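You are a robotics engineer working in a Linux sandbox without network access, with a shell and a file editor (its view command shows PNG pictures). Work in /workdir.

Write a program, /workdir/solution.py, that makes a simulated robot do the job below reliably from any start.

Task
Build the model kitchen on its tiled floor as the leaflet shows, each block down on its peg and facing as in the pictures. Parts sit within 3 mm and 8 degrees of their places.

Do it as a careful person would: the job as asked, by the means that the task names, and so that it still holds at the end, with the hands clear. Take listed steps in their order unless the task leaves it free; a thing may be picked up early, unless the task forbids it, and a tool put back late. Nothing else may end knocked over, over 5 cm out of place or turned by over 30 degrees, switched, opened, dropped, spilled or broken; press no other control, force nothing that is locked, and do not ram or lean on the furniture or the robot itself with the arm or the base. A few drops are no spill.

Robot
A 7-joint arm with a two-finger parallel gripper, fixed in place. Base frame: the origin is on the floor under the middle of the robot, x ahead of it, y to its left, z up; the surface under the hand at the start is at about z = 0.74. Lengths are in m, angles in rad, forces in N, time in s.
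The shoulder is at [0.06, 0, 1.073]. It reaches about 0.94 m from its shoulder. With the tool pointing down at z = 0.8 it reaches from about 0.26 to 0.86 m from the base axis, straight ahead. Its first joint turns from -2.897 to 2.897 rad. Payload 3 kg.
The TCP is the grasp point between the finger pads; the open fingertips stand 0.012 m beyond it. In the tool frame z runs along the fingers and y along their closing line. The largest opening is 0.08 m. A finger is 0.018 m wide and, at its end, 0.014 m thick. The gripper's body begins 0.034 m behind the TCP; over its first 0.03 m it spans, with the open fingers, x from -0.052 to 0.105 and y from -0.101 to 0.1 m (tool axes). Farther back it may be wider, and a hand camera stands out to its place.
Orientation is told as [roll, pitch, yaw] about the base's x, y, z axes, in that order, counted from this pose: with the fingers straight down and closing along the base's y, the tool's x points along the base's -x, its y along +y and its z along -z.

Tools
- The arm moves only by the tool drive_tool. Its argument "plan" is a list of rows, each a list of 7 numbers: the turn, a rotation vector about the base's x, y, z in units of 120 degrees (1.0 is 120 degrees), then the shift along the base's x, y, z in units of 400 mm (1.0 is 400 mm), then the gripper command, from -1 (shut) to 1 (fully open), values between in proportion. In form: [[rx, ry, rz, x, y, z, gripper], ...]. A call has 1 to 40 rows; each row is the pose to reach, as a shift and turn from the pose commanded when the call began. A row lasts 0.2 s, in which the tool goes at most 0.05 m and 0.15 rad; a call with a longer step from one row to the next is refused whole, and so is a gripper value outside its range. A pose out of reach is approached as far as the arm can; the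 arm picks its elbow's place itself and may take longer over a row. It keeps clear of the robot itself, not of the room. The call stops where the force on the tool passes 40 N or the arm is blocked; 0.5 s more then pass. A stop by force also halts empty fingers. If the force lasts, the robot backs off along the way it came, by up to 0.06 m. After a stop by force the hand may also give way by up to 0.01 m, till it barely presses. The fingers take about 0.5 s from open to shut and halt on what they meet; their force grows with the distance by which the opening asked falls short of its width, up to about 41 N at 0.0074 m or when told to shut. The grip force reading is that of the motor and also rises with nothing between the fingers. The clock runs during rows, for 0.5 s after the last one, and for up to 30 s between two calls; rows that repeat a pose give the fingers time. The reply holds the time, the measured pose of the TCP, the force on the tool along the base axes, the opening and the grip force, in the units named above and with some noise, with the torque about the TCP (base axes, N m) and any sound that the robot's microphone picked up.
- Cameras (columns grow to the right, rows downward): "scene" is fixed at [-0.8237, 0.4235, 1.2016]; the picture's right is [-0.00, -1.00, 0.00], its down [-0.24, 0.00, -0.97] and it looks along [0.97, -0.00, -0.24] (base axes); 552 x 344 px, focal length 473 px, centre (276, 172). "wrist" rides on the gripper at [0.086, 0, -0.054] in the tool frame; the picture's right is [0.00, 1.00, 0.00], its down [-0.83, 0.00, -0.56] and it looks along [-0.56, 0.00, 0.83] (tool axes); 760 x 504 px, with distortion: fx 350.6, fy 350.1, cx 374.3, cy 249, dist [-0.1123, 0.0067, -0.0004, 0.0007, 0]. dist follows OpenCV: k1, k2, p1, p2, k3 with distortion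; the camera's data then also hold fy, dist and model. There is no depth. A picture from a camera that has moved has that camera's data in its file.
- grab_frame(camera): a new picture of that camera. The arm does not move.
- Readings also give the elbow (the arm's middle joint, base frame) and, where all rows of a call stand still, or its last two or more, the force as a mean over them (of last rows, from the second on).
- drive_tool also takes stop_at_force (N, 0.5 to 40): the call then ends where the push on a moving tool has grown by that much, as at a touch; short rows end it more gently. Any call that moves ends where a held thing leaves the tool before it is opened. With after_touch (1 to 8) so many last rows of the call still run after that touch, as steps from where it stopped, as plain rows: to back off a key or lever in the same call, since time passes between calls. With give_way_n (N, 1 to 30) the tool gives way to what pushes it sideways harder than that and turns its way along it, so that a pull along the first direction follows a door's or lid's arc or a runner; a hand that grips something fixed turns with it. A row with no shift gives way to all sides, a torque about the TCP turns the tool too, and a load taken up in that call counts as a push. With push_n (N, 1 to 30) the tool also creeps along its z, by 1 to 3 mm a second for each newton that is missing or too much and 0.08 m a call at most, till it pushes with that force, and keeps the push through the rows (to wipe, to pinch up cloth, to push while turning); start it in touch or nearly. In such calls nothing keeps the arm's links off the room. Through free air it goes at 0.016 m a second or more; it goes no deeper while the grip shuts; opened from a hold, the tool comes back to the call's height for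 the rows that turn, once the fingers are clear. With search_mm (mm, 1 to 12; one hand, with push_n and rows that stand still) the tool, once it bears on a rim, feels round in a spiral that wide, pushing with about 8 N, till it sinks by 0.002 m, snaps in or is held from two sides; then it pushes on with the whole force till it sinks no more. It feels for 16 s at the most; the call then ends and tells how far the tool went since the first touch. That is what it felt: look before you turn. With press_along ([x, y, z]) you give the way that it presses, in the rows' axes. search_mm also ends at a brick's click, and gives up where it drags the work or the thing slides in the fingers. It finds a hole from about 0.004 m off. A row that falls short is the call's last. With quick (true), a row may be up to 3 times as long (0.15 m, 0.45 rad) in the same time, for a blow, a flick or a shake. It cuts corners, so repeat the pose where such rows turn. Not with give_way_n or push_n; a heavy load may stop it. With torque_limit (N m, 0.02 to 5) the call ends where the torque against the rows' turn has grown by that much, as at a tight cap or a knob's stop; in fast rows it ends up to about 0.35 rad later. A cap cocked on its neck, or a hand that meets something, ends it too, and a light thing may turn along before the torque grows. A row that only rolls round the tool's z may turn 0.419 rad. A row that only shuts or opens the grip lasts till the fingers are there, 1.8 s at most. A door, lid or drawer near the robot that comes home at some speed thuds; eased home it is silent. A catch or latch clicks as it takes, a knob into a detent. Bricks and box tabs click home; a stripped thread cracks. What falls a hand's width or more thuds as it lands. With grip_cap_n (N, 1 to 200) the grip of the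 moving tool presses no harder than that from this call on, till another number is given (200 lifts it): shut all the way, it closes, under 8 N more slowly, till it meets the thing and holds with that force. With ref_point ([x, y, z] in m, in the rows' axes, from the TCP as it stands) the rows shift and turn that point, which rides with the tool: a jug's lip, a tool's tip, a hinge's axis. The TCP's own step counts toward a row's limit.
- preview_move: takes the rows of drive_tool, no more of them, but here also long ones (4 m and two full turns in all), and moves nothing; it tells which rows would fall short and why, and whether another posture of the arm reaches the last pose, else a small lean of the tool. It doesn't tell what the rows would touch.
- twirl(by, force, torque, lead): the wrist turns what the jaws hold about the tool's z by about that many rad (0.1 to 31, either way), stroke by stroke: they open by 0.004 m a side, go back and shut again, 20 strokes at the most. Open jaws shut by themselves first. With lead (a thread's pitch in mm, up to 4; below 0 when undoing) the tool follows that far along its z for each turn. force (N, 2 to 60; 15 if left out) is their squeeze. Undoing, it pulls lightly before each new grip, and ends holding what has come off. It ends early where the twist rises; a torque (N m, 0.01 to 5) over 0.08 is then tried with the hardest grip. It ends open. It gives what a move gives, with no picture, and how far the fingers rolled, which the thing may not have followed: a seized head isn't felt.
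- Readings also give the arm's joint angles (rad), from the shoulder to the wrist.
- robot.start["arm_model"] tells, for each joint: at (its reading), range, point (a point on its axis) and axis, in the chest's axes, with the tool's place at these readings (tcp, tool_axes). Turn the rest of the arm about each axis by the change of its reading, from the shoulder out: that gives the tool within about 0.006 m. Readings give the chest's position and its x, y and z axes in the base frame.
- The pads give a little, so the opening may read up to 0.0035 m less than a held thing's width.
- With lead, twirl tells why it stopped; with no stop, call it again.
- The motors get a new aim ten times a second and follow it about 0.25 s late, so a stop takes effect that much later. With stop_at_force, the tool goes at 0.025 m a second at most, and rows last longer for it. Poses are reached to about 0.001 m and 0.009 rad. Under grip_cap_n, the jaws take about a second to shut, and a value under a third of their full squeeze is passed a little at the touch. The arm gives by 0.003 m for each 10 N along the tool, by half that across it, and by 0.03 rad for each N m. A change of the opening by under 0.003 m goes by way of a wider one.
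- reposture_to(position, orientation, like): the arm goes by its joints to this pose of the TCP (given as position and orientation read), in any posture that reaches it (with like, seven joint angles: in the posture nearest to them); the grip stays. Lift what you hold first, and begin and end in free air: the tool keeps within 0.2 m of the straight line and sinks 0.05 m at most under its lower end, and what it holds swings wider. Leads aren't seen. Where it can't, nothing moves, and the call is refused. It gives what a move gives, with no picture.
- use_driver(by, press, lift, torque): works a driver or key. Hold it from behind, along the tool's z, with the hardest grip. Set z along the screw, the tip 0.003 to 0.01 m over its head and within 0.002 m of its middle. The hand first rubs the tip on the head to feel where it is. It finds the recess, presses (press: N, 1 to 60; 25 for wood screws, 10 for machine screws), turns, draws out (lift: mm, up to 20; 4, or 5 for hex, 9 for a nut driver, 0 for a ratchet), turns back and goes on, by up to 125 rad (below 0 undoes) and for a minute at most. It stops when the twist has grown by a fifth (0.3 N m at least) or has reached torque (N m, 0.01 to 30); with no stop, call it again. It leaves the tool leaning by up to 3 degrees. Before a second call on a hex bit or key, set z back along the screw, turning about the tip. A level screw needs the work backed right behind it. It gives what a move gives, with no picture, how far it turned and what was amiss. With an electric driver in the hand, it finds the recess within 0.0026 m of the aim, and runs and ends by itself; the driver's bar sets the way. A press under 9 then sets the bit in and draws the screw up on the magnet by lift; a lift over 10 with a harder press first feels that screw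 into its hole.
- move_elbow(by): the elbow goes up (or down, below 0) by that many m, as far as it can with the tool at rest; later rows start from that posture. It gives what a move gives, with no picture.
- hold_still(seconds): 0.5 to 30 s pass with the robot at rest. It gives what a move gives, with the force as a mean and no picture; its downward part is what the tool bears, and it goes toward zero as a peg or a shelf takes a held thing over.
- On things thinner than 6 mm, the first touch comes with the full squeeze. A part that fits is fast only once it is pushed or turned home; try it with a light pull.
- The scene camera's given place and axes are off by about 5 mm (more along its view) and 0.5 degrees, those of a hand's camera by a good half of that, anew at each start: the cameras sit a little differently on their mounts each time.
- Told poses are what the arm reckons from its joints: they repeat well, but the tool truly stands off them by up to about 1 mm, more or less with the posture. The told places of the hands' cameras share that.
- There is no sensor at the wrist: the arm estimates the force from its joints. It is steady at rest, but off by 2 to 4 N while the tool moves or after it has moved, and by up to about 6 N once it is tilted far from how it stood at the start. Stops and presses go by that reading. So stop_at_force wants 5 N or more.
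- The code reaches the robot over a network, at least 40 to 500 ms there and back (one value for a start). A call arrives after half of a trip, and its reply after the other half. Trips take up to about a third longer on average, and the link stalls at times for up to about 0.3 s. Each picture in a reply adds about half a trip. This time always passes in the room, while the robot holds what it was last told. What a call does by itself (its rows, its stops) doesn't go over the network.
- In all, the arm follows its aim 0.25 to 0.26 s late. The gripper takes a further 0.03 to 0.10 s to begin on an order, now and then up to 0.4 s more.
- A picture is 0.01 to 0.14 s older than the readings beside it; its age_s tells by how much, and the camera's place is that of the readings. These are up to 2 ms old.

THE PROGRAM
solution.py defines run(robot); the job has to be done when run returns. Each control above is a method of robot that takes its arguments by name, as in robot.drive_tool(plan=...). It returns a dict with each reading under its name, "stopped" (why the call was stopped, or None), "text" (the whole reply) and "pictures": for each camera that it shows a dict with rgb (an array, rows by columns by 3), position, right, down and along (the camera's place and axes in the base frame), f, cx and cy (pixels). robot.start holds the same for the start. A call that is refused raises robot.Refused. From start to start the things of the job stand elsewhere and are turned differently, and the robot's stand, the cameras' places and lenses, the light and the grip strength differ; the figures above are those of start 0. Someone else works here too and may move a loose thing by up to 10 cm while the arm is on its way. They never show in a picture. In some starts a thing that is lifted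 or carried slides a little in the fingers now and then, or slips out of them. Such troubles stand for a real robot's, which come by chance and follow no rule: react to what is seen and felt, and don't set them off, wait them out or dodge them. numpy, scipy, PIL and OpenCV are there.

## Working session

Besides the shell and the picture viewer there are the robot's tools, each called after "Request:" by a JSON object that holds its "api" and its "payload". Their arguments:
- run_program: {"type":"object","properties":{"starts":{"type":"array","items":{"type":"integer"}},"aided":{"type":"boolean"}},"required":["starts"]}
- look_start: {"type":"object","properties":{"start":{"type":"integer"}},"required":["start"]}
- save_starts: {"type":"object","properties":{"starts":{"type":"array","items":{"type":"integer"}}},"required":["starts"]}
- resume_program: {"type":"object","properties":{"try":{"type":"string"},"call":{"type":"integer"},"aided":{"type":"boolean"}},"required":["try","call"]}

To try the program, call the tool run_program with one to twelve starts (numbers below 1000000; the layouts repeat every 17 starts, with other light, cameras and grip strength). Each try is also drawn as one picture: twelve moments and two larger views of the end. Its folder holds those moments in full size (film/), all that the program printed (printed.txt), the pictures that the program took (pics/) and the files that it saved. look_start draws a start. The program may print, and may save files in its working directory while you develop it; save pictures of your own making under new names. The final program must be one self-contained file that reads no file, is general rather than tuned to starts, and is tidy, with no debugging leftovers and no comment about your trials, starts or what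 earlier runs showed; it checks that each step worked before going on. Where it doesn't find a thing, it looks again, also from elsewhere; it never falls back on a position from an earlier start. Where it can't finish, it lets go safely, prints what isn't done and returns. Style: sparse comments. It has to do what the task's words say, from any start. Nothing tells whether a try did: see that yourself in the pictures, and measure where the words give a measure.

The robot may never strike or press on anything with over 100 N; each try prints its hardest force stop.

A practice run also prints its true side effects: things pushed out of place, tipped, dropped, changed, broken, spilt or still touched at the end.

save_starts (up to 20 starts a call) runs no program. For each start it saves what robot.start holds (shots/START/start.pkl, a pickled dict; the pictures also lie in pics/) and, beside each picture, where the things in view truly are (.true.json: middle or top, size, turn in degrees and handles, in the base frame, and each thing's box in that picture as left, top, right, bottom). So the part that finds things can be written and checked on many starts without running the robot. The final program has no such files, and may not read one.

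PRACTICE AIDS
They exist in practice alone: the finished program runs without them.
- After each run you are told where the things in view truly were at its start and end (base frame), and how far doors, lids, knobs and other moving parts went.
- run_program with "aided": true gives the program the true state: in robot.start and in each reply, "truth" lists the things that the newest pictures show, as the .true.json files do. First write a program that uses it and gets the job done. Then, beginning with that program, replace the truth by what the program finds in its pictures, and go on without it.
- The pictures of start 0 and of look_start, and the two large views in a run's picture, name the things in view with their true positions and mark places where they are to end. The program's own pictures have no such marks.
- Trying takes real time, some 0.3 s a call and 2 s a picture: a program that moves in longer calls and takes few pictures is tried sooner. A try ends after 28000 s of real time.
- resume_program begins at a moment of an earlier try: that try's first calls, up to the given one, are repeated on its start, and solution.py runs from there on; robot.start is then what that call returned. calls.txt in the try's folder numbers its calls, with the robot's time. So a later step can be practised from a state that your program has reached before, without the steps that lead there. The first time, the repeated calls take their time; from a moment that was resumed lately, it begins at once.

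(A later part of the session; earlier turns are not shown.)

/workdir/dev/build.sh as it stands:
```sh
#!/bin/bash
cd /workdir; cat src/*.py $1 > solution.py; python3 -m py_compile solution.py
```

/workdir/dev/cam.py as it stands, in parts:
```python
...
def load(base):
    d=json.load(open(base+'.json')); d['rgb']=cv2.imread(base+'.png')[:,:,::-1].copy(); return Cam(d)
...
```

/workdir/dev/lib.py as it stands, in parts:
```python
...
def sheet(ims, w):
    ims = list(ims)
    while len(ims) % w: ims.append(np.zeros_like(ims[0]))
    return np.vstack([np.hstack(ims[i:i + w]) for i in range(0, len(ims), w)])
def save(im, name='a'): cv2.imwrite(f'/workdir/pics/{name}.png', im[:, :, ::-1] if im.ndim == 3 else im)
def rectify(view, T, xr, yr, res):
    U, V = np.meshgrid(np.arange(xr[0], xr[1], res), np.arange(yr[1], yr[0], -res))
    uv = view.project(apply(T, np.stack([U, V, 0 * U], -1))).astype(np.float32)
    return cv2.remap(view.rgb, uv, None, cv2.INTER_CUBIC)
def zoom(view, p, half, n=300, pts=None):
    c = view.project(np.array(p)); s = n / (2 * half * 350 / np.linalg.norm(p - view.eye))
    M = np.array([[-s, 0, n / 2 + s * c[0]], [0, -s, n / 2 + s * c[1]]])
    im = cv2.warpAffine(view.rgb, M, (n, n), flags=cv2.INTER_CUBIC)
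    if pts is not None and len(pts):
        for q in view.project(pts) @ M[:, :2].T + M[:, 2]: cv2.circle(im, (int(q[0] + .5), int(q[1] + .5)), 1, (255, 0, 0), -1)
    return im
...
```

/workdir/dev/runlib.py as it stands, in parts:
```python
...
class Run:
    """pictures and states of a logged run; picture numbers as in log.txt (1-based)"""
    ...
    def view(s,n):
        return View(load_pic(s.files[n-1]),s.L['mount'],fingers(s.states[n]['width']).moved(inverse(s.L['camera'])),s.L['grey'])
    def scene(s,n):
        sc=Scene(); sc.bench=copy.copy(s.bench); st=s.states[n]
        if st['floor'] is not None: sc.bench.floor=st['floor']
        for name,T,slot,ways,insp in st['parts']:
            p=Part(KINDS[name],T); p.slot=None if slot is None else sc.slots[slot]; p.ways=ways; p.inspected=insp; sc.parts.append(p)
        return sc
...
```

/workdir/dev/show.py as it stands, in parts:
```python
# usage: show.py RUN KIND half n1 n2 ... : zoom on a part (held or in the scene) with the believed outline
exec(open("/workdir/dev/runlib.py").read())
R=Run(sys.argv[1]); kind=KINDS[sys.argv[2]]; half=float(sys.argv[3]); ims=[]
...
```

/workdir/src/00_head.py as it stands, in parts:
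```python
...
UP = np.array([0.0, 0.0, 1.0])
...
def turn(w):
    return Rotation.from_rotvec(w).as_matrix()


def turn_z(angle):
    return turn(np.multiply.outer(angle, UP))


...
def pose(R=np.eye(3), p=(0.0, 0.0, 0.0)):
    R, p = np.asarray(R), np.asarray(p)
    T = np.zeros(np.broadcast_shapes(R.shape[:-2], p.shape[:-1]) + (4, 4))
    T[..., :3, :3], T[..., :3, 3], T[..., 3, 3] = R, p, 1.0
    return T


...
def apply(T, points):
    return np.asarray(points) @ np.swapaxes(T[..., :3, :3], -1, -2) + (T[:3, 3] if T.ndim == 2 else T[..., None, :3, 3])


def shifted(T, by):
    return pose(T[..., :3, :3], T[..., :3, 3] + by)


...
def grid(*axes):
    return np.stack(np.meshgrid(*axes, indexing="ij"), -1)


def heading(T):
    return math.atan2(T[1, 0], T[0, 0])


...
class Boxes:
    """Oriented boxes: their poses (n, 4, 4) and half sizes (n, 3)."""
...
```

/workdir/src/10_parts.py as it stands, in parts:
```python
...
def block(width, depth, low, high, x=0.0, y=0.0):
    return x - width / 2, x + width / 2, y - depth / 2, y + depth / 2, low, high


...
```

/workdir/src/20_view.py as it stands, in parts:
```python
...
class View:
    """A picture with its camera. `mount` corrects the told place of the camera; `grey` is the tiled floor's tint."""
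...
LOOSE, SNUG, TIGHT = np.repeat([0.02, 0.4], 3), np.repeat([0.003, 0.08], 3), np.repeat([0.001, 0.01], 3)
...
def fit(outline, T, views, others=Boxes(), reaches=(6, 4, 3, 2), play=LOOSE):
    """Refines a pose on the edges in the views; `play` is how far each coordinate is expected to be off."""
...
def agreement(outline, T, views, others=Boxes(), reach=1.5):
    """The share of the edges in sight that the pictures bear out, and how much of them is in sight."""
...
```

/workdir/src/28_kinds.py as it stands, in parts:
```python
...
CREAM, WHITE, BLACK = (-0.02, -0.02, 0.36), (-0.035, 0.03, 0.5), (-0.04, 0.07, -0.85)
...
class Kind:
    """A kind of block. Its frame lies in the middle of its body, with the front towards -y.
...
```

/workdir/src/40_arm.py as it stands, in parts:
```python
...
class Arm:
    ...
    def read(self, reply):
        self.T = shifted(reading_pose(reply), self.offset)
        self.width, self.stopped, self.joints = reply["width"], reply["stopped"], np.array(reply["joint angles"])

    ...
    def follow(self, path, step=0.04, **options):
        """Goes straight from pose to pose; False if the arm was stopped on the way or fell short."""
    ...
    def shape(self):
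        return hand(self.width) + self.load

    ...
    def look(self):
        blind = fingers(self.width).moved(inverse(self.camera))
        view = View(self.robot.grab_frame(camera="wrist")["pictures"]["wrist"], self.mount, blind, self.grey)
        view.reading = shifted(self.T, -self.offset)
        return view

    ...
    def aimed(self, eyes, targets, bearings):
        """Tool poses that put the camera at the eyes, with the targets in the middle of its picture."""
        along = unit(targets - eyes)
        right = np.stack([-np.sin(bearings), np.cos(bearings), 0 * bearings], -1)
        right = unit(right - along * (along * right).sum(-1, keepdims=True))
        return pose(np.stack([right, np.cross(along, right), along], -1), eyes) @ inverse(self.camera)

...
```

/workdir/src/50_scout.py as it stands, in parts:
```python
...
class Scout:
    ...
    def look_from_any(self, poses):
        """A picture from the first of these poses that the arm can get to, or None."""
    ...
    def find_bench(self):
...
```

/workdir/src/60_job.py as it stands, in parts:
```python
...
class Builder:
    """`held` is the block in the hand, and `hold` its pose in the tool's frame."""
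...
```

Request:
{"api": "run_program", "payload": {"starts": [8,12,30,26], "aided": true}}

```text
start 8: the program ran to its end; ended at 172 s after 62 calls; force stops 0; side effects: none; picture: runs/016_start8/film.png
truly, at the start (base frame, m): model floor middle [0.402, 0.303, 0.76], turned -45.0 degrees; wide drawer block middle [0.088, 0.549, 0.779], turned 120.0 degrees; hob worktop block middle [0.223, 0.474, 0.758], turned -59.0 degrees; splashback block middle [0.07, 0.408, 0.747], turned 154.0 degrees; cooker hood block middle [0.101, 0.671, 0.771], turned 147.0 degrees; low drawer block middle [0.202, 0.297, 0.759], turned 45.0 degrees; double oven block middle [0.114, 0.744, 0.76], turned -25.0 degrees; top cupboard block middle [0.304, 0.755, 0.762], turned -73.0 degrees; tall larder block middle [0.583, 0.08, 0.823], turned -155.0 degrees; low drawer block middle [0.343, 0.545, 0.769], turned -106.0 degrees; coffee machine block middle [0.198, 0.775, 0.778], turned -108.0 degrees; top cupboard block middle [0.197, 0.388, 0.772], turned 144.0 degrees; tall larder block middle [0.675, 0.163, 0.823], turned -52.0 degrees; tall fridge block middle [0.663, -0.033, 0.823], turned 9.0 degrees; island unit block middle [0.775, 0.129, 0.778], turned -70.0 degrees; island unit block middle [0.697, 0.06, 0.778], turned 89.0 degrees
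truly, at the end (base frame, m): model floor middle [0.402, 0.303, 0.76], turned -45.0 degrees; wide drawer block middle [0.088, 0.549, 0.779], turned 120.0 degrees; hob worktop block middle [0.223, 0.474, 0.758], turned -59.0 degrees; splashback block middle [0.07, 0.408, 0.747], turned 154.0 degrees; cooker hood block middle [0.101, 0.671, 0.771], turned 147.0 degrees; low drawer block middle [0.202, 0.297, 0.759], turned 45.0 degrees; double oven block middle [0.114, 0.744, 0.76], turned -25.0 degrees; top cupboard block middle [0.304, 0.755, 0.762], turned -73.0 degrees; tall larder block middle [0.583, 0.08, 0.823], turned -155.0 degrees; low drawer block middle [0.343, 0.545, 0.769], turned -106.0 degrees; coffee machine block middle [0.198, 0.775, 0.778], turned -108.0 degrees; top cupboard block middle [0.197, 0.388, 0.772], turned 144.0 degrees; tall larder block middle [0.675, 0.163, 0.823], turned -52.0 degrees; tall fridge block middle [0.663, -0.033, 0.823], turned 9.0 degrees; island unit block middle [0.56, -0.016, 0.778], turned -60.0 degrees; island worktop middle [0.513, 0.414, 0.758], turned -45.0 degrees
[16, 16, 16, 16, 16, 16, 16, 16, 16, 16, 16, 16, 16, 16, 16]
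{}

start 12: the program ran to its end; ended at 192 s after 67 calls; force stops 0; side effects: none; picture: runs/016_start12/film.png
truly, at the start (base frame, m): model floor middle [0.366, 0.338, 0.76], turned -45.0 degrees; wide drawer block middle [0.158, 0.448, 0.779], turned -50.0 degrees; hob worktop block middle [0.006, 0.567, 0.758], turned -30.0 degrees; splashback block middle [0.148, 0.638, 0.77], turned -101.0 degrees; cooker hood block middle [0.366, 0.549, 0.775], turned 24.0 degrees; low drawer block middle [0.132, 0.73, 0.769], turned 97.0 degrees; double oven block middle [0.243, 0.638, 0.788], turned -161.0 degrees; top cupboard block middle [0.354, 0.709, 0.762], turned -178.0 degrees; tall larder block middle [0.619, 0.355, 0.823], turned 87.0 degrees; low drawer block middle [0.075, 0.475, 0.769], turned -56.0 degrees; coffee machine block middle [0.174, 0.526, 0.788], turned 5.0 degrees; top cupboard block middle [0.247, 0.78, 0.762], turned 41.0 degrees; tall larder block middle [0.659, 0.195, 0.823], turned 39.0 degrees; tall fridge block middle [0.646, 0.275, 0.823], turned 65.0 degrees; island unit block middle [0.745, 0.296, 0.768], turned 21.0 degrees; island unit block middle [0.53, 0.209, 0.778], turned 122.0 degrees
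truly, at the end (base frame, m): model floor middle [0.366, 0.338, 0.76], turned -45.0 degrees; wide drawer block middle [0.158, 0.448, 0.779], turned -50.0 degrees; hob worktop block middle [0.006, 0.567, 0.758], turned -30.0 degrees; splashback block middle [0.148, 0.638, 0.77], turned -101.0 degrees; cooker hood block middle [0.366, 0.549, 0.775], turned 24.0 degrees; low drawer block middle [0.132, 0.73, 0.769], turned 97.0 degrees; double oven block middle [0.243, 0.638, 0.788], turned -161.0 degrees; top cupboard block middle [0.354, 0.709, 0.762], turned -178.0 degrees; tall larder block middle [0.619, 0.355, 0.823], turned 87.0 degrees; low drawer block middle [0.075, 0.475, 0.769], turned -56.0 degrees; coffee machine block middle [0.174, 0.526, 0.788], turned 5.0 degrees; top cupboard block middle [0.247, 0.78, 0.762], turned 41.0 degrees; tall larder block middle [0.659, 0.195, 0.823], turned 39.0 degrees; tall fridge block middle [0.646, 0.275, 0.823], turned 65.0 degrees; island unit block middle [0.745, 0.296, 0.768], turned 21.0 degrees; island unit block middle [0.53, 0.209, 0.778], turned 122.0 degrees
[16, 16, 16, 16, 16, 16, 16, 16, 16, 16, 16, 16, 16, 16, 16, 16, 16, 16, 16]
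{}

start 30: the program ran to its end; ended at 173 s after 57 calls; force stops 0; side effects: none; picture: runs/016_start30/film.png
truly, at the start (base frame, m): model floor middle [0.435, 0.264, 0.76], turned -45.0 degrees; wide drawer block middle [0.248, 0.397, 0.779], turned -59.0 degrees; hob worktop block middle [0.211, 0.583, 0.758], turned 29.0 degrees; splashback block middle [0.294, 0.627, 0.77], turned 23.0 degrees; cooker hood block middle [0.347, 0.695, 0.765], turned -8.0 degrees; low drawer block middle [0.39, 0.497, 0.769], turned -34.0 degrees; double oven block middle [0.108, 0.657, 0.76], turned 53.0 degrees; top cupboard block middle [0.23, 0.729, 0.762], turned -128.0 degrees; tall larder block middle [0.681, 0.266, 0.823], turned 14.0 degrees; low drawer block middle [0.254, 0.492, 0.769], turned -133.0 degrees; coffee machine block middle [0.41, 0.641, 0.778], turned 10.0 degrees; top cupboard block middle [0.448, 0.467, 0.772], turned 19.0 degrees; tall larder block middle [0.528, 0.005, 0.823], turned -171.0 degrees; tall fridge block middle [0.758, 0.151, 0.823], turned 50.0 degrees; island unit block middle [0.719, 0.032, 0.778], turned 147.0 degrees; island unit block middle [0.866, 0.19, 0.768], turned -112.0 degrees
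truly, at the end (base frame, m): model floor middle [0.435, 0.264, 0.76], turned -45.0 degrees; wide drawer block middle [0.248, 0.397, 0.779], turned -59.0 degrees; hob worktop block middle [0.211, 0.583, 0.758], turned 29.0 degrees; splashback block middle [0.294, 0.627, 0.77], turned 23.0 degrees; cooker hood block middle [0.347, 0.695, 0.765], turned -8.0 degrees; low drawer block middle [0.39, 0.497, 0.769], turned -34.0 degrees; double oven block middle [0.108, 0.657, 0.76], turned 53.0 degrees; top cupboard block middle [0.23, 0.729, 0.762], turned -128.0 degrees; tall larder block middle [0.681, 0.266, 0.823], turned 14.0 degrees; low drawer block middle [0.254, 0.492, 0.769], turned -133.0 degrees; coffee machine block middle [0.41, 0.641, 0.778], turned 10.0 degrees; top cupboard block middle [0.448, 0.467, 0.772], turned 19.0 degrees; tall larder block middle [0.528, 0.005, 0.823], turned -171.0 degrees; tall fridge block middle [0.758, 0.151, 0.823], turned 50.0 degrees; island unit block middle [0.719, 0.032, 0.778], turned 147.0 degrees; island unit block middle [0.866, 0.19, 0.768], turned -112.0 degrees
[16, 16, 16, 16, 16, 16, 16, 16, 16, 16, 16]
{}

start 26: the program ran to its end; ended at 195 s after 70 calls; force stops 0; side effects: none; picture: runs/016_start26/film.png
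truly, at the start (base frame, m): model floor middle [0.472, 0.232, 0.76], turned -45.0 degrees; wide drawer block middle [0.346, 0.503, 0.779], turned -50.0 degrees; hob worktop block middle [0.265, 0.443, 0.758], turned 137.0 degrees; splashback block middle [0.264, 0.22, 0.747], turned 164.0 degrees; cooker hood block middle [0.39, 0.674, 0.765], turned 135.0 degrees; low drawer block middle [0.445, 0.619, 0.759], turned 75.0 degrees; double oven block middle [0.417, 0.549, 0.788], turned -153.0 degrees; top cupboard block middle [0.233, 0.58, 0.772], turned -58.0 degrees; tall larder block middle [0.878, 0.273, 0.76], turned 142.0 degrees; low drawer block middle [0.149, 0.405, 0.769], turned 4.0 degrees; coffee machine block middle [0.173, 0.518, 0.788], turned 144.0 degrees; top cupboard block middle [0.461, 0.436, 0.772], turned 55.0 degrees; tall larder block middle [0.537, 0.016, 0.823], turned -45.0 degrees; tall fridge block middle [0.822, -0.002, 0.823], turned 74.0 degrees; island unit block middle [0.654, -0.086, 0.778], turned 130.0 degrees; island unit block middle [0.637, 0.006, 0.778], turned -44.0 degrees
truly, at the end (base frame, m): model floor middle [0.472, 0.232, 0.76], turned -45.0 degrees; wide drawer block middle [0.346, 0.503, 0.779], turned -50.0 degrees; hob worktop block middle [0.265, 0.443, 0.758], turned 137.0 degrees; splashback block middle [0.264, 0.22, 0.747], turned 164.0 degrees; cooker hood block middle [0.39, 0.674, 0.765], turned 135.0 degrees; low drawer block middle [0.445, 0.619, 0.759], turned 75.0 degrees; double oven block middle [0.417, 0.549, 0.788], turned -153.0 degrees; top cupboard block middle [0.233, 0.58, 0.772], turned -58.0 degrees; tall larder block middle [0.878, 0.273, 0.76], turned 142.0 degrees; low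 drawer block middle [0.149, 0.405, 0.769], turned 4.0 degrees; coffee machine block middle [0.173, 0.518, 0.788], turned 144.0 degrees; top cupboard block middle [0.461, 0.436, 0.772], turned 55.0 degrees; tall larder block middle [0.537, 0.016, 0.823], turned -45.0 degrees; tall fridge block middle [0.822, -0.002, 0.823], turned 74.0 degrees; island unit block middle [0.654, -0.086, 0.778], turned 130.0 degrees; island unit block middle [0.637, 0.006, 0.778], turned -44.0 degrees
[16, 16, 16, 16, 16, 16, 16, 16, 16, 16, 16, 16, 16, 16, 16, 16, 16, 16, 16]
{}
```

```bash
cd /workdir; cat > /tmp/t.py <<'E'
exec(open("dev/runlib.py").read())
ims=[]
for s in (8,12,30,26):
    L=pickle.load(open(f'runs/016_start{s}/log.pkl','rb'))
    for k in range(4):
        vs=[v for v in L['views'] if v[0]==k]
        if not vs: ims.append(np.zeros((330,330,3),np.uint8)); continue
        v=View.__new__(View); _,_,v.T,v.focal,v.centre,v.dist=vs[0]
        v.rgb=np.mean([w[1] for w in vs],0).astype(np.float32)
        im=zoom(v,L['T'][:3,3],.022,330); im=np.uint8(255*np.clip(im/130,0,1)**.6).copy()
        cv2.putText(im,f'{s} side{k} d{np.linalg.norm(v.eye-L["T"][:3,3]):.2f}',(4,16),0,.5,(255,0,0),1); ims.append(im)
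save(sheet(ims,4))
E
python3 /tmp/t.py
```

```text
(no output)
```

View /workdir/pics/a.png

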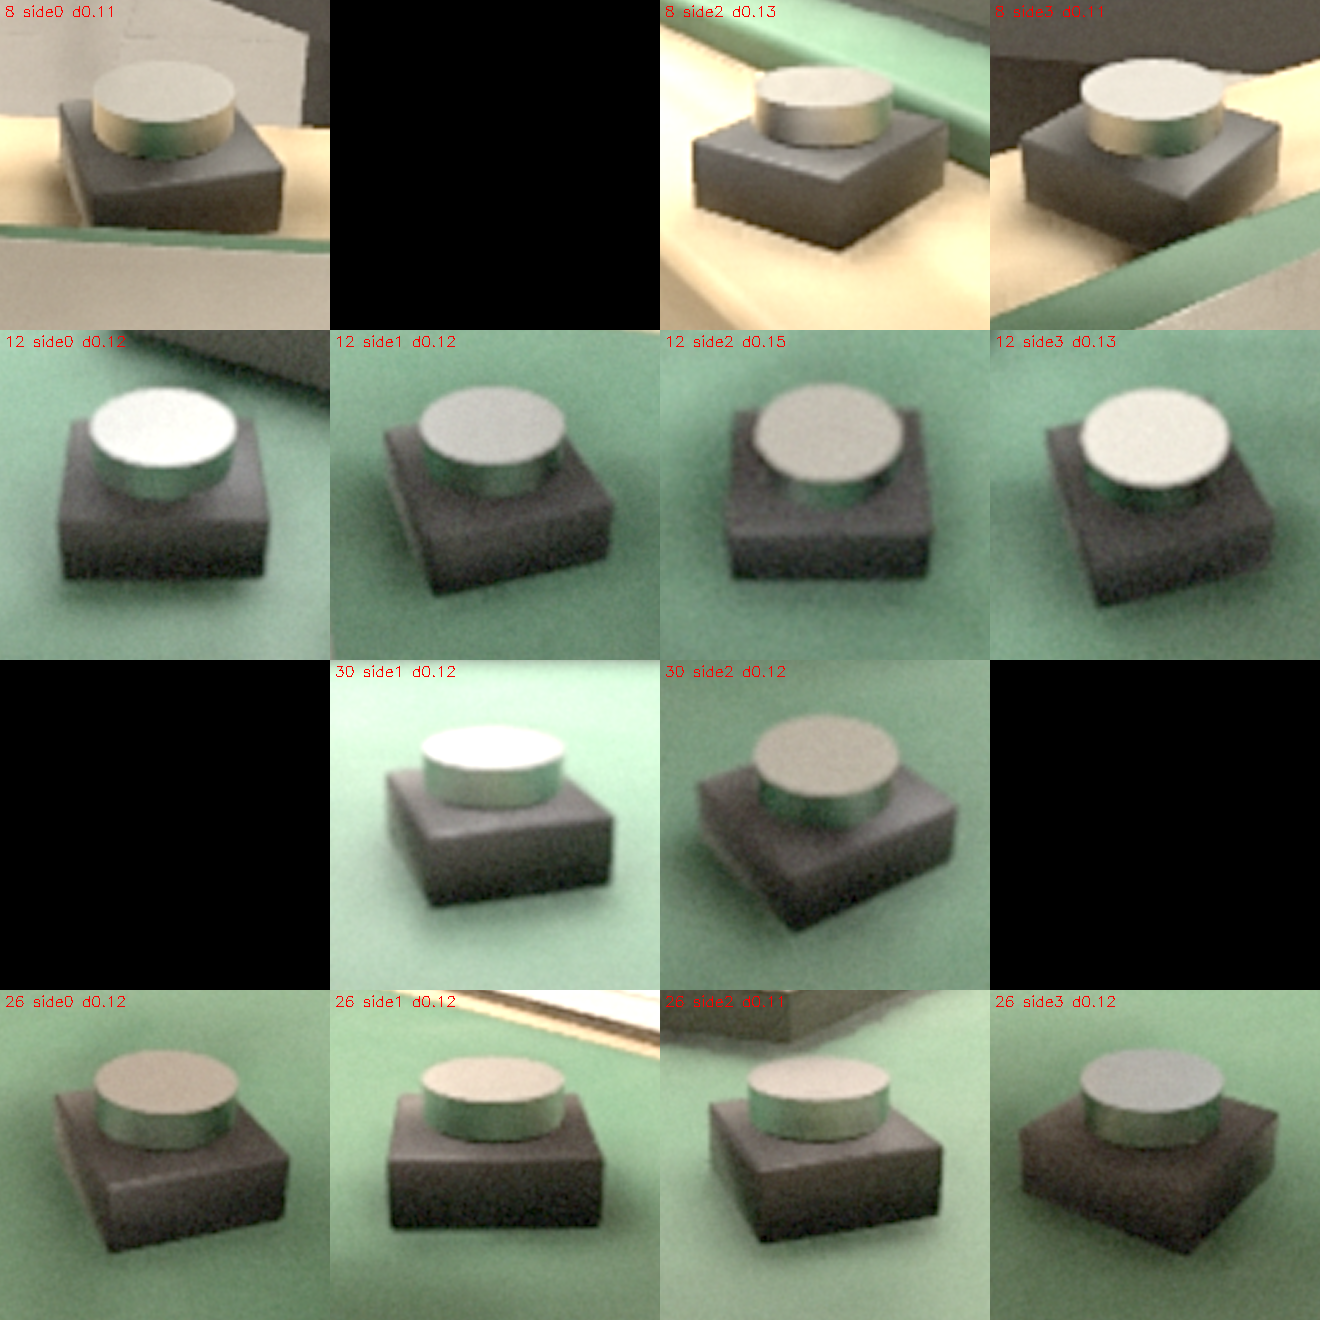

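```bash
cd /workdir; for r in 002_start1 003_start0 004_start12 007_start0 009_start0 010_start0; do echo $r $(ls runs/$r/pics/*wrist.png | wc -l) $(ls runs/$r | tr '\n' ' '); done; ls pics | tr '\n' ' '; cat dev/e6.py | tail -30
```

```text
002_start1 1 pics
003_start0 4 calls.txt film film.png out.pkl pics printed.txt solution.py
004_start12 26 calls.txt film film.png pics printed.txt solution.py
007_start0 35 calls.txt film film.png log.pkl pics printed.txt solution.py
009_start0 1 calls.txt film film.png log.pkl pics printed.txt solution.py
010_start0 1 calls.txt film film.png log.pkl pics printed.txt solution.py
a.png b.png scenes0.png scenes1.png wrists0.png wrists1.png         A.follow([pose(down(2 * H), (-.17, .4235, 1.11))]); A.follow([pose(down(2 * H, -1.2), (-.19, .4235, 1.2))]); note('m'); snap('hand', 'scene')
        A.follow([shifted(A.T, (-.1, 0, 0))]); note('m')
    else:
        calib()
        P = thing('wide'); G = pose(down(0), (0, 0, .038))
        goto(shifted(P @ G, (0, 0, .05))); A.follow([P @ G]); A.set_grip(0); note('grip')
        A.follow([shifted(A.T, (0, 0, .05))])
        goto(rel((.0205, .062, .038 + .03), 0)); snap('hover')
        for dx, dy in [(0, 0)] + [(d, 0) for d in (1, -1, 2, -2, 3, -3)] + [(0, d) for d in (1, -1, 2, -2, 3, -3)]:
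            T = rel((.0205 + dx * MM, .062 + dy * MM, .038 + .010), 0)
            A.follow([T]); A.follow([T]); a = inverse(PL) @ A.T
            A.follow([shifted(T, (0, 0, -.014))], .002, stop_at_force=8); b = inverse(PL) @ A.T
            log.append(('ins', dx, dy, a[:3, 3], b[:3, 3], A.force, A.stopped)); A.follow([shifted(A.T, (0, 0, .012))])
        A.follow([rel((.0205, .062, .038 + .03), 0)]); snap('hover')
        A.follow([rel((.0235, .064, .038 + .008), 0)])
        A.read(robot.drive_tool(plan=A.rows(np.array([A.T] * 3), A.T), push_n=10, search_mm=6)); note('search'); snap('seated')
        A.set_grip(.055); note('open'); A.follow([shifted(A.T, (0, 0, .06))]); snap('released')
        P = thing('island', 1); A.set_grip(.026); G = pose(down(-H), (0, 0, .051 + .0123))
        goto(shifted(P @ G, (0, 0, .02)))
        for cap in (8, 15, 25, 200):
            A.follow([shifted(P @ G, (0, 0, -.004))], .003, stop_at_force=5); note('peg touch')
            A.set_grip(0, grip_cap_n=cap); note(f'grip {cap}'); snap('held0'); low = A.T
            A.follow([shifted(A.T, (0, 0, .008))], .004); note('lift'); snap('held1')
            A.follow([shifted(A.T, (.01 * (-1) ** k, 0, 0)) for k in range(6)] + [A.T], .01); A.read(robot.hold_still(seconds=6)); note('hold'); snap('held2')
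            A.follow([shifted(low, (0, 0, -.002))], .003, stop_at_force=5); note('down'); A.set_grip(.026); A.follow([shifted(P @ G, (0, 0, .01))])
        A.set_grip(.08)
        for name, p in (('scale', (.185, -.0475, -.015)), ('top', (-.04, .159, -.015)), ('top', (.04, .159, -.015))):
            for yaw in (-.7, 0, .8, 1.6, 2.4, 3.2, 3.9) if name != 'top' else (2.4, 1.6, .8):
                tilt = -.3 if name == 'scale' and yaw > 2 else 0
                goto(rel(np.array(p) + turn_z(yaw) @ [.0, 0, .09 if name == 'scale' else .12], yaw), .0 if log[-1][0] == name else .95); snap(name)
```

```bash
cd /workdir; sed -n 1,22p dev/e6.py | cut -c1-260; python3 - <<'E'
import pickle
for r in ('009_start0','010_start0'):
    L=pickle.load(open(f'/workdir/runs/{r}/log.pkl','rb')); print(r,type(L),len(L)); 
    for x in list(L)[:14]: print('  ',[type(y).__name__ if not isinstance(y,str) else y for y in x] if isinstance(x,tuple) else x)
E
diff <(tail -30 runs/009_start0/solution.py) <(tail -30 runs/010_start0/solution.py) | head -30; tail -14 runs/010_start0/solution.py | cut -c1-250
```

```text
import pickle
def run(robot):
    log = []
    try: work(robot, log)
    finally: pickle.dump(log, open('log.pkl', 'wb'))
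def work(robot, log):
    A = Arm(robot); TR = robot.start['truth']
    f = TR[0]; PL = pose(turn_z(math.radians(f['yaw'])), (*f['centre'][:2], .765))
    def down(yaw=0., tilt=0., roll=0.): return turn_z(yaw) @ turn([0, tilt, 0]) @ turn([roll, 0, 0]) @ TOOL_DOWN
    def rel(p, *a): return PL @ pose(down(*a), p)
    def snap(tag, cam='wrist'):
        r = robot.grab_frame(camera=cam); log.append((tag, r['pictures'][cam], A.T.copy(), A.width, r['truth'])); return r
    def note(tag): log.append((tag, A.reply['text'], A.stopped, (inverse(PL) @ A.T)[:3, 3]))
    def high(T, z=.96): return pose(T[:3, :3], (*T[:2, 3], max(z, T[2, 3])))
    def goto(T, z=.96): A.follow([high(A.T, z), high(T, z), T])
    def thing(name, k=0):
        t = [t for t in TR if t['name'].startswith(name)][k]
        return pose(turn_z(math.radians(t['yaw'])), (*t['centre'][:2], t['foot_top_z'][0]))
    H = math.pi / 2
    def calib():
009_start0 <class 'list'> 15
   ['preview', 'dict']
   ['preview', 'dict']
   ['preview', 'dict']
   ['hand', 'dict', 'ndarray', 'float', 'list']
   ['hand', 'dict', 'ndarray', 'float', 'list']
   ['hand', 'dict', 'ndarray', 'float', 'list']
   ['hand', 'dict', 'ndarray', 'float', 'list']
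   ['hand', 'dict', 'ndarray', 'float', 'list']
   ['hand', 'dict', 'ndarray', 'float', 'list']
   ['hand', 'dict', 'ndarray', 'float', 'list']
   ['hand', 'dict', 'ndarray', 'float', 'list']
   ['hand', 'dict', 'ndarray', 'float', 'list']
   ['hand', 'dict', 'ndarray', 'float', 'list']
   ['hand', 'dict', 'ndarray', 'float', 'list']
010_start0 <class 'list'> 13
   ['m', "t: 8.3\nposition: [-0.1699, 0.4237, 1.1098]\norientation: [0.005, -0.005, 1.567]\ncontact_force: [-0.4, 0.4, -0.8]\nft_torque: [-0.05, 0.0, 0.1]\nwidth: 0.08\ngrip_force: 0.1\njoint angles: [2.396, -0.241, -0.309, 2.224, -0.077, 1.141, 0.562]\nelbow: [0.0759, 0.019, 1.3991]\njoints allow a turn about the tool's z of: [0.349, -4.189]\nchest position: [-0.0, 0.0, 1.0732]\nchest axes: [[1.0, 0.0, 0.0], [0.0, 1.0, -0.0001], [0.0, 0.0001, 1.0]]", 'NoneType', 'ndarray']
   ['hand', 'dict', 'ndarray', 'float', 'list']
   ['m', "t: 12.9\nposition: [-0.1704, 0.4241, 1.1097]\norientation: [0.002, 0.0, 0.058]\ncontact_force: [-0.2, -0.7, -1.6]\nft_torque: [0.05, 0.06, -0.01]\nwidth: 0.08\ngrip_force: 0.1\njoint angles: [2.395, -0.236, -0.304, 2.218, -0.079, 1.148, 2.073]\nelbow: [0.0751, 0.0199, 1.3989]\nout of reach, approached as far as the arm can: row 14 (row 14: the arm would meet the robot's body; short by 0.0 m and 0.052 rad)\njoints allow a turn about the tool's z of: [0.0, -5.76]\nchest position: [-0.0, 0.0, 1.0732]\nchest axes: [[1.0, 0.0, 0.0], [0.0, 1.0, 0.0], [0.0, 0.0, 1.0]]", 'NoneType', 'ndarray']
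   ['hand', 'dict', 'ndarray', 'float', 'list']
   ['m', "t: 17.3\nposition: [-0.1702, 0.4232, 1.1102]\norientation: [-0.004, 0.0, 1.574]\ncontact_force: [-1.4, -0.1, -1.7]\nft_torque: [-0.11, -0.11, 0.1]\nwidth: 0.08\ngrip_force: 0.1\njoint angles: [2.443, -0.241, -0.349, 2.217, -0.093, 1.154, 0.569]\nelbow: [0.078, 0.0219, 1.3979]\njoints allow a turn about the tool's z of: [0.698, -4.189]\nchest position: [-0.0, 0.0, 1.0732]\nchest axes: [[1.0, 0.0, 0.0], [0.0, 1.0, 0.0], [0.0, 0.0, 1.0]]", 'NoneType', 'ndarray']
   ['hand', 'dict', 'ndarray', 'float', 'list']
   ['m', "t: 21.8\nposition: [-0.1693, 0.424, 1.1107]\norientation: [-0.002, 0.002, -3.142]\ncontact_force: [0.6, 0.1, -1.8]\nft_torque: [-0.09, -0.01, 0.13]\nwidth: 0.08\ngrip_force: 0.1\njoint angles: [2.433, -0.239, -0.342, 2.217, -0.089, 1.154, -1.004]\nelbow: [0.078, 0.0209, 1.3979]\njoints allow a turn about the tool's z of: [0.349, -2.618]\nchest position: [-0.0, 0.0, 1.0732]\nchest axes: [[1.0, 0.0, 0.0], [0.0, 1.0, 0.0], [0.0, 0.0, 1.0]]", 'NoneType', 'ndarray']
   ['hand', 'dict', 'ndarray', 'float', 'list']
   ['m', "t: 26.4\nposition: [-0.1702, 0.4224, 1.1095]\norientation: [0.0, 0.004, -1.574]\ncontact_force: [0.7, -0.1, -0.9]\nft_torque: [0.0, 0.05, 0.1]\nwidth: 0.08\ngrip_force: 0.1\njoint angles: [2.436, -0.244, -0.342, 2.224, -0.091, 1.147, -2.567]\nelbow: [0.079, 0.0209, 1.3979]\njoints allow a turn about the tool's z of: [0.349, -1.047]\nchest position: [-0.0, 0.0, 1.0732]\nchest axes: [[1.0, 0.0, 0.0], [0.0, 1.0, 0.0], [0.0, 0.0, 1.0]]", 'NoneType', 'ndarray']
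   ['hand', 'dict', 'ndarray', 'float', 'list']
   ['m', "t: 33.9\nposition: [-0.1904, 0.4241, 1.2007]\norientation: [0.005, -1.199, 3.138]\ncontact_force: [-0.7, -0.7, -1.0]\nft_torque: [-0.17, 0.29, -0.18]\nwidth: 0.08\ngrip_force: 0.1\njoint angles: [2.475, -0.449, -0.595, 2.396, 1.119, 1.005, -1.857]\nelbow: [0.148, -0.01, 1.3869]\njoints allow a turn about the tool's z of: [4.014, -1.92]\nchest position: [-0.0, -0.0001, 1.0732]\nchest axes: [[1.0, 0.0, 0.0], [0.0, 1.0, 0.0001], [0.0, -0.0001, 1.0]]", 'NoneType', 'ndarray']
   ['hand', 'dict', 'ndarray', 'float', 'list']
   ['m', "t: 36.4\nposition: [-0.291, 0.4238, 1.2]\norientation: [0.009, -1.197, 3.134]\ncontact_force: [-0.3, -0.5, -2.9]\nft_torque: [-0.11, 0.46, -0.12]\nwidth: 0.08\ngrip_force: 0.0\njoint angles: [2.44, -0.278, -0.365, 2.297, 1.33, 0.916, -1.876]\nelbow: [0.0889, 0.0139, 1.3981]\njoints allow a turn about the tool's z of: [3.84, -1.745]\nchest position: [-0.0, 0.0001, 1.0732]\nchest axes: [[1.0, 0.0001, 0.0], [-0.0001, 1.0, -0.0001], [0.0, 0.0001, 1.0]]", 'NoneType', 'ndarray']
1,2c1,2
<             if y in (H, 2 * H, 3 * H):
<                 A.follow([pose(down(y), (-.50, .4235, 1.14))]); snap('hand', 'scene')
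---
>         A.follow([pose(down(2 * H), (-.17, .4235, 1.11))]); A.follow([pose(down(2 * H, -1.2), (-.19, .4235, 1.2))]); note('m'); snap('hand', 'scene')
>         A.follow([shifted(A.T, (-.1, 0, 0))]); note('m')
        A.set_grip(.055); note('open'); A.follow([shifted(A.T, (0, 0, .06))]); snap('released')
        P = thing('island', 1); A.set_grip(.026); G = pose(down(-H), (0, 0, .051 + .0123))
        goto(shifted(P @ G, (0, 0, .02)))
        for cap in (8, 15, 25, 200):
            A.follow([shifted(P @ G, (0, 0, -.004))], .003, stop_at_force=5); note('peg touch')
            A.set_grip(0, grip_cap_n=cap); note(f'grip {cap}'); snap('held0'); low = A.T
            A.follow([shifted(A.T, (0, 0, .008))], .004); note('lift'); snap('held1')
            A.follow([shifted(A.T, (.01 * (-1) ** k, 0, 0)) for k in range(6)] + [A.T], .01); A.read(robot.hold_still(seconds=6)); note('hold'); snap('held2')
            A.follow([shifted(low, (0, 0, -.002))], .003, stop_at_force=5); note('down'); A.set_grip(.026); A.follow([shifted(P @ G, (0, 0, .01))])
        A.set_grip(.08)
        for name, p in (('scale', (.185, -.0475, -.015)), ('top', (-.04, .159, -.015)), ('top', (.04, .159, -.015))):
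            for yaw in (-.7, 0, .8, 1.6, 2.4, 3.2, 3.9) if name != 'top' else (2.4, 1.6, .8):
                tilt = -.3 if name == 'scale' and yaw > 2 else 0
                goto(rel(np.array(p) + turn_z(yaw) @ [.0, 0, .09 if name == 'scale' else .12], yaw), .0 if log[-1][0] == name else .95); snap(name)
```

```bash
cd /workdir; cat > /tmp/t.py <<'E'
exec(open("dev/runlib.py").read())
R=Run('015_start40'); F=R.bench.leaflet.poses[0]@pose(turn([math.pi/2,0,0]),(0,-.0615,0))
save(rectify(R.view(6),F,(-.22,.22),(-.16,.16),.0004))
E
python3 /tmp/t.py
```

```text
(no output)
```

View /workdir/pics/a.png

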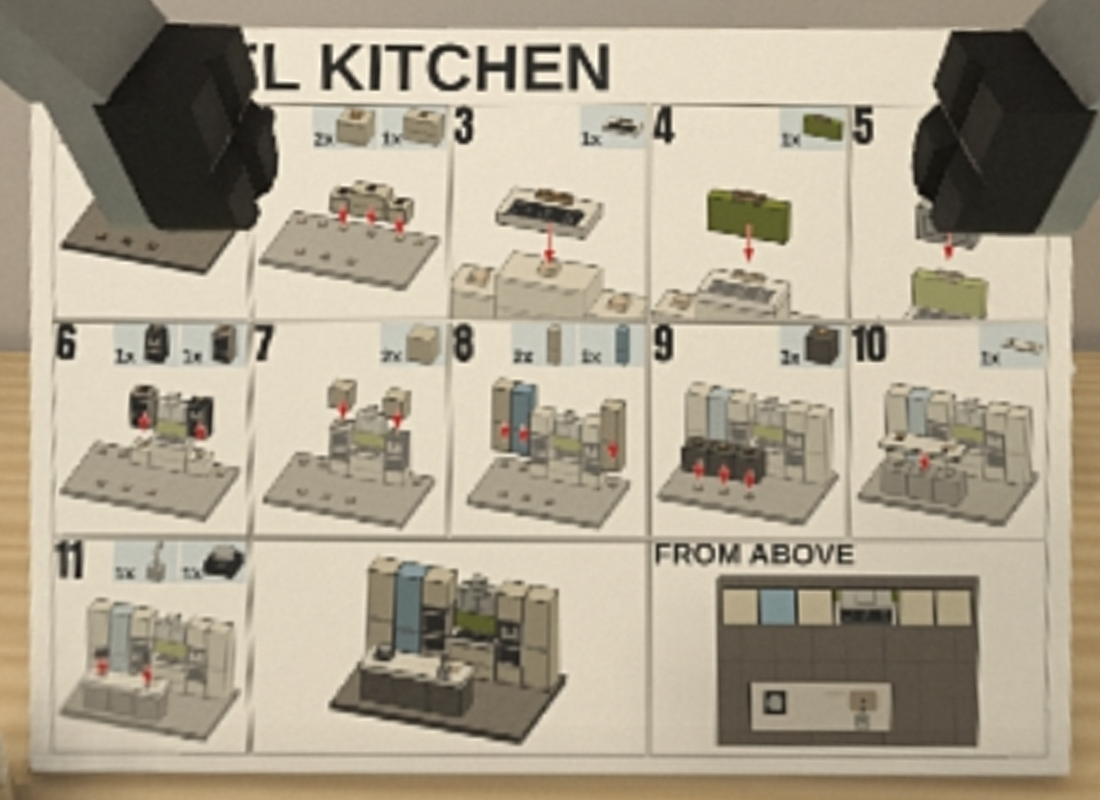

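```bash
cd /workdir; cat > dev/e9.py <<'E'

import pickle
def run(robot):
    B = Builder(robot); arm, scene, scout = B.arm, B.scene, B.scout
    scout.find_bench(); views = []
    F = scene.bench.leaflet.poses[0] @ pose(turn([math.pi/2, 0, 0]), (0, -.0615, 0))
    for k, at in enumerate(((.09, -.121, 0), (.115, -.115, 0), (-.131, -.065, 0), (-.05, -.1, 0))):
        c = apply(F, at)
        away, el, az = grid(np.arange(.07, .2, .01), np.radians((30, 40, 50, 60)), heading(scene.bench.frame) + math.pi / 2 + np.array([0, .3, -.3])).reshape(-1, 3).T
        eyes = c - away[:, None] * np.column_stack([np.cos(el) * np.cos(az), np.cos(el) * np.sin(az), -np.sin(el)])
        poses = np.stack([arm.aimed(eyes, c + d * UP, az) for d in (0, .02, -.02)], 1).reshape(-1, 4, 4)
        v = scout.look_from_any(poses)
        if v:
            for i in range(4):
                views.append((k, v.rgb, v.T, v.focal, v.centre, v.dist)); arm.follow([shifted(arm.T, (.0003, -.0004, .0007))]); v = arm.look()
    pickle.dump(dict(F=F, views=views), open('log.pkl', 'wb'))
E
dev/build.sh dev/e9.py
```

```text
(no output)
```

Request:
{"api": "run_program", "payload": {"starts": [12,30], "aided": true}}

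```text
start 12: the program ran to its end; ended at 176 s after 79 calls; force stops 0; side effects: none; picture: runs/017_start12/film.png
truly, at the start (base frame, m): model floor middle [0.366, 0.338, 0.76], turned -45.0 degrees; wide drawer block middle [0.158, 0.448, 0.779], turned -50.0 degrees; hob worktop block middle [0.006, 0.567, 0.758], turned -30.0 degrees; splashback block middle [0.148, 0.638, 0.77], turned -101.0 degrees; cooker hood block middle [0.366, 0.549, 0.775], turned 24.0 degrees; low drawer block middle [0.132, 0.73, 0.769], turned 97.0 degrees; double oven block middle [0.243, 0.638, 0.788], turned -161.0 degrees; top cupboard block middle [0.354, 0.709, 0.762], turned -178.0 degrees; tall larder block middle [0.619, 0.355, 0.823], turned 87.0 degrees; low drawer block middle [0.075, 0.475, 0.769], turned -56.0 degrees; coffee machine block middle [0.174, 0.526, 0.788], turned 5.0 degrees; top cupboard block middle [0.247, 0.78, 0.762], turned 41.0 degrees; tall larder block middle [0.659, 0.195, 0.823], turned 39.0 degrees; tall fridge block middle [0.646, 0.275, 0.823], turned 65.0 degrees; island unit block middle [0.745, 0.296, 0.768], turned 21.0 degrees; island unit block middle [0.53, 0.209, 0.778], turned 122.0 degrees
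truly, at the end (base frame, m): model floor middle [0.366, 0.338, 0.76], turned -45.0 degrees; wide drawer block middle [0.158, 0.448, 0.779], turned -50.0 degrees; hob worktop block middle [0.006, 0.567, 0.758], turned -30.0 degrees; splashback block middle [0.148, 0.638, 0.77], turned -101.0 degrees; cooker hood block middle [0.366, 0.549, 0.775], turned 24.0 degrees; low drawer block middle [0.132, 0.73, 0.769], turned 97.0 degrees; double oven block middle [0.243, 0.638, 0.788], turned -161.0 degrees; top cupboard block middle [0.354, 0.709, 0.762], turned -178.0 degrees; tall larder block middle [0.619, 0.355, 0.823], turned 87.0 degrees; low drawer block middle [0.075, 0.475, 0.769], turned -56.0 degrees; coffee machine block middle [0.174, 0.526, 0.788], turned 5.0 degrees; top cupboard block middle [0.247, 0.78, 0.762], turned 41.0 degrees; tall larder block middle [0.659, 0.195, 0.823], turned 39.0 degrees; tall fridge block middle [0.646, 0.275, 0.823], turned 65.0 degrees; island unit block middle [0.745, 0.296, 0.768], turned 21.0 degrees; island unit block middle [0.53, 0.209, 0.778], turned 122.0 degrees

start 30: the program ran to its end; ended at 168 s after 79 calls; force stops 0; side effects: none; picture: runs/017_start30/film.png
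truly, at the start (base frame, m): model floor middle [0.435, 0.264, 0.76], turned -45.0 degrees; wide drawer block middle [0.248, 0.397, 0.779], turned -59.0 degrees; hob worktop block middle [0.211, 0.583, 0.758], turned 29.0 degrees; splashback block middle [0.294, 0.627, 0.77], turned 23.0 degrees; cooker hood block middle [0.347, 0.695, 0.765], turned -8.0 degrees; low drawer block middle [0.39, 0.497, 0.769], turned -34.0 degrees; double oven block middle [0.108, 0.657, 0.76], turned 53.0 degrees; top cupboard block middle [0.23, 0.729, 0.762], turned -128.0 degrees; tall larder block middle [0.681, 0.266, 0.823], turned 14.0 degrees; low drawer block middle [0.254, 0.492, 0.769], turned -133.0 degrees; coffee machine block middle [0.41, 0.641, 0.778], turned 10.0 degrees; top cupboard block middle [0.448, 0.467, 0.772], turned 19.0 degrees; tall larder block middle [0.528, 0.005, 0.823], turned -171.0 degrees; tall fridge block middle [0.758, 0.151, 0.823], turned 50.0 degrees; island unit block middle [0.719, 0.032, 0.778], turned 147.0 degrees; island unit block middle [0.866, 0.19, 0.768], turned -112.0 degrees
truly, at the end (base frame, m): model floor middle [0.435, 0.264, 0.76], turned -45.0 degrees; wide drawer block middle [0.248, 0.397, 0.779], turned -59.0 degrees; hob worktop block middle [0.211, 0.583, 0.758], turned 29.0 degrees; splashback block middle [0.294, 0.627, 0.77], turned 23.0 degrees; cooker hood block middle [0.347, 0.695, 0.765], turned -8.0 degrees; low drawer block middle [0.39, 0.497, 0.769], turned -34.0 degrees; double oven block middle [0.108, 0.657, 0.76], turned 53.0 degrees; top cupboard block middle [0.23, 0.729, 0.762], turned -128.0 degrees; tall larder block middle [0.681, 0.266, 0.823], turned 14.0 degrees; low drawer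 block middle [0.254, 0.492, 0.769], turned -133.0 degrees; coffee machine block middle [0.41, 0.641, 0.778], turned 10.0 degrees; top cupboard block middle [0.448, 0.467, 0.772], turned 19.0 degrees; tall larder block middle [0.528, 0.005, 0.823], turned -171.0 degrees; tall fridge block middle [0.758, 0.151, 0.823], turned 50.0 degrees; island unit block middle [0.719, 0.032, 0.778], turned 147.0 degrees; island unit block middle [0.866, 0.19, 0.768], turned -112.0 degrees
```

```bash
cd /workdir; cat > /tmp/t.py <<'E'
exec(open("dev/runlib.py").read())
ims=[]
for s in (12,30):
    L=pickle.load(open(f'runs/017_start{s}/log.pkl','rb'))
    for k,(x,y,h) in ((0,(.102,-.121,.03)),(2,(-.14,-.065,.03)),(3,(-.055,-.105,.035))):
        acc=[]
        for w in [v for v in L['views'] if v[0]==k]:
            v=View.__new__(View); _,v.rgb,v.T,v.focal,v.centre,v.dist=w
            acc.append(rectify(v,L['F'],(x-h,x+h),(y-h*.7,y+h*.7),h/250)[:350,:500])
        print(s,k,np.linalg.norm(v.eye-apply(L['F'],(x,y,0))))
        ims.append(np.uint8(np.mean(acc,0)))
        if k==0: np.save(f'/tmp/top{s}.npy',np.mean(acc,0))
save(sheet(ims,3))
E
python3 /tmp/t.py
```

```text
12 0 0.18474238539763457
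12 2 0.13633293145870318
12 3 0.13564454394709421
30 0 0.15416611078048853
30 2 0.12662143127845096
30 3 0.12649412859120387
```

View /workdir/pics/a.png

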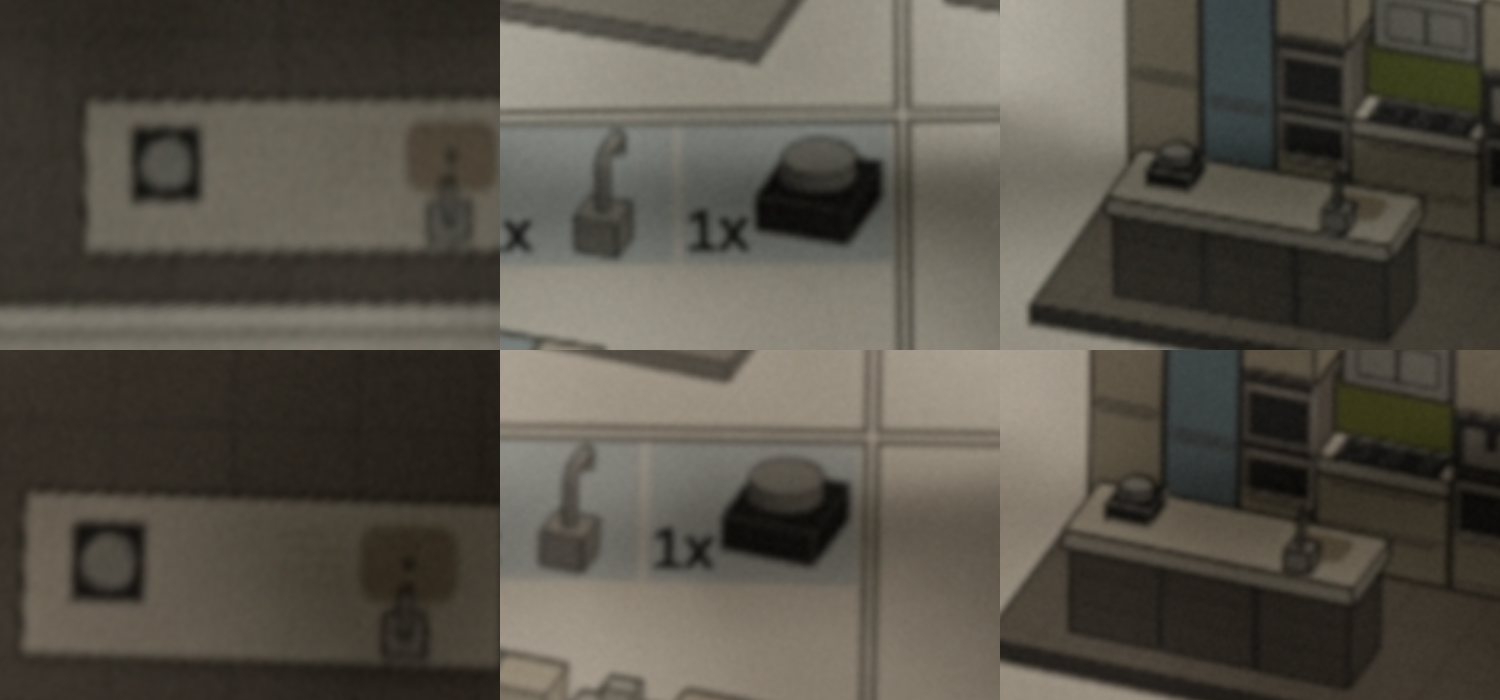

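```bash
cd /workdir; cat > /tmp/t.py <<'E'
exec(open("dev/runlib.py").read())
def edges(p):
    d=np.gradient(ndimage.gaussian_filter1d(p,2)); return d
for s,(cx,cy) in ((12,(167,164)),(30,(108,211))):
    im=np.load(f'/tmp/top{s}.npy').mean(2)
    px=edges((im[cy-30:cy-20].mean(0)+im[cy+20:cy+30].mean(0))[cx-50:cx+50]); py=edges((im[:,cx-30:cx-20].mean(1)+im[:,cx+20:cx+30].mean(1))[cy-55:cy+55])
    pt=edges(im[:,cx+70:cx+110].mean(1)[cy-90:cy+120])
    print(s,'w',px[70:].argmax()+70-px[:30].argmin(),'d',py[75:].argmax()+75-py[:35].argmin(),'top depth',pt.argmin()-pt.argmax())
data=[]
for s in (8,12,30,26):
    L=pickle.load(open(f'runs/016_start{s}/log.pkl','rb')); W=[]
    for w in L['views'][::3]:
        v=View.__new__(View); _,v.rgb,v.T,v.focal,v.centre,v.dist=w; v.size=np.array(v.rgb.shape[1::-1]); v.free=np.ones(v.rgb.shape[:2],np.uint8); W.append(v)
    data.append((L['T'],W))
def build(w,d,h,r,H,ox,oy): return Kind("scale",(w,d,h),BLACK,[block(15,15,h,H)],likenesses=2,tubes=[((ox,oy,h),(ox,oy,H),r)])
for T0,W in data:
    x=np.array([23.6,25.6,10,9.25,16,0,0])
    def sc(x,T):
        k=build(*x); T=fit(k.outline,T,W,Boxes(),(5,3,2),SNUG); return np.mean([agreement(k.outline,fit(k.outline,T,[v],Boxes(),(3,2),TIGHT*(.5,.5,.2,.3,.3,.3)),[v],Boxes(),1.0)[0] for v in W])
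    a=[sc(x,T0@pose(turn_z(q*math.pi/2))) for q in (0,1)]; T=T0@pose(turn_z(np.argmax(a)*math.pi/2))
    for i,vals in ((5,np.arange(-1.5,1.6,.5)),(6,np.arange(-1.5,1.6,.5)),(2,np.arange(8.5,11.5,.5)),(3,np.arange(8.5,10.1,.25)),(4,np.arange(14,17.6,.5)),(0,np.arange(22.6,25,.5)),(1,np.arange(24.6,27,.5))):
        r=[]
        for v in vals: y=x.copy(); y[i]=v; r.append(sc(y,T))
        x[i]=vals[np.argmax(r)]
    print(np.round(a,2),x,round(max(r),2))
E
python3 /tmp/t.py
```

```text
12 w 66 d 73 top depth 150
30 w 70 d 77 top depth 161
[0.46 0.65] [23.6  25.1   9.5   9.25 15.5   0.    0.  ] 0.7
[0.62 0.4 ] [23.6  25.6   9.5   9.25 15.5   0.    0.  ] 0.66
[0.68 0.46] [23.6  25.6   9.5   9.25 16.    0.    0.  ] 0.74
[0.45 0.58] [23.6  25.6   9.5   9.25 16.    0.5   0.  ] 0.67
```

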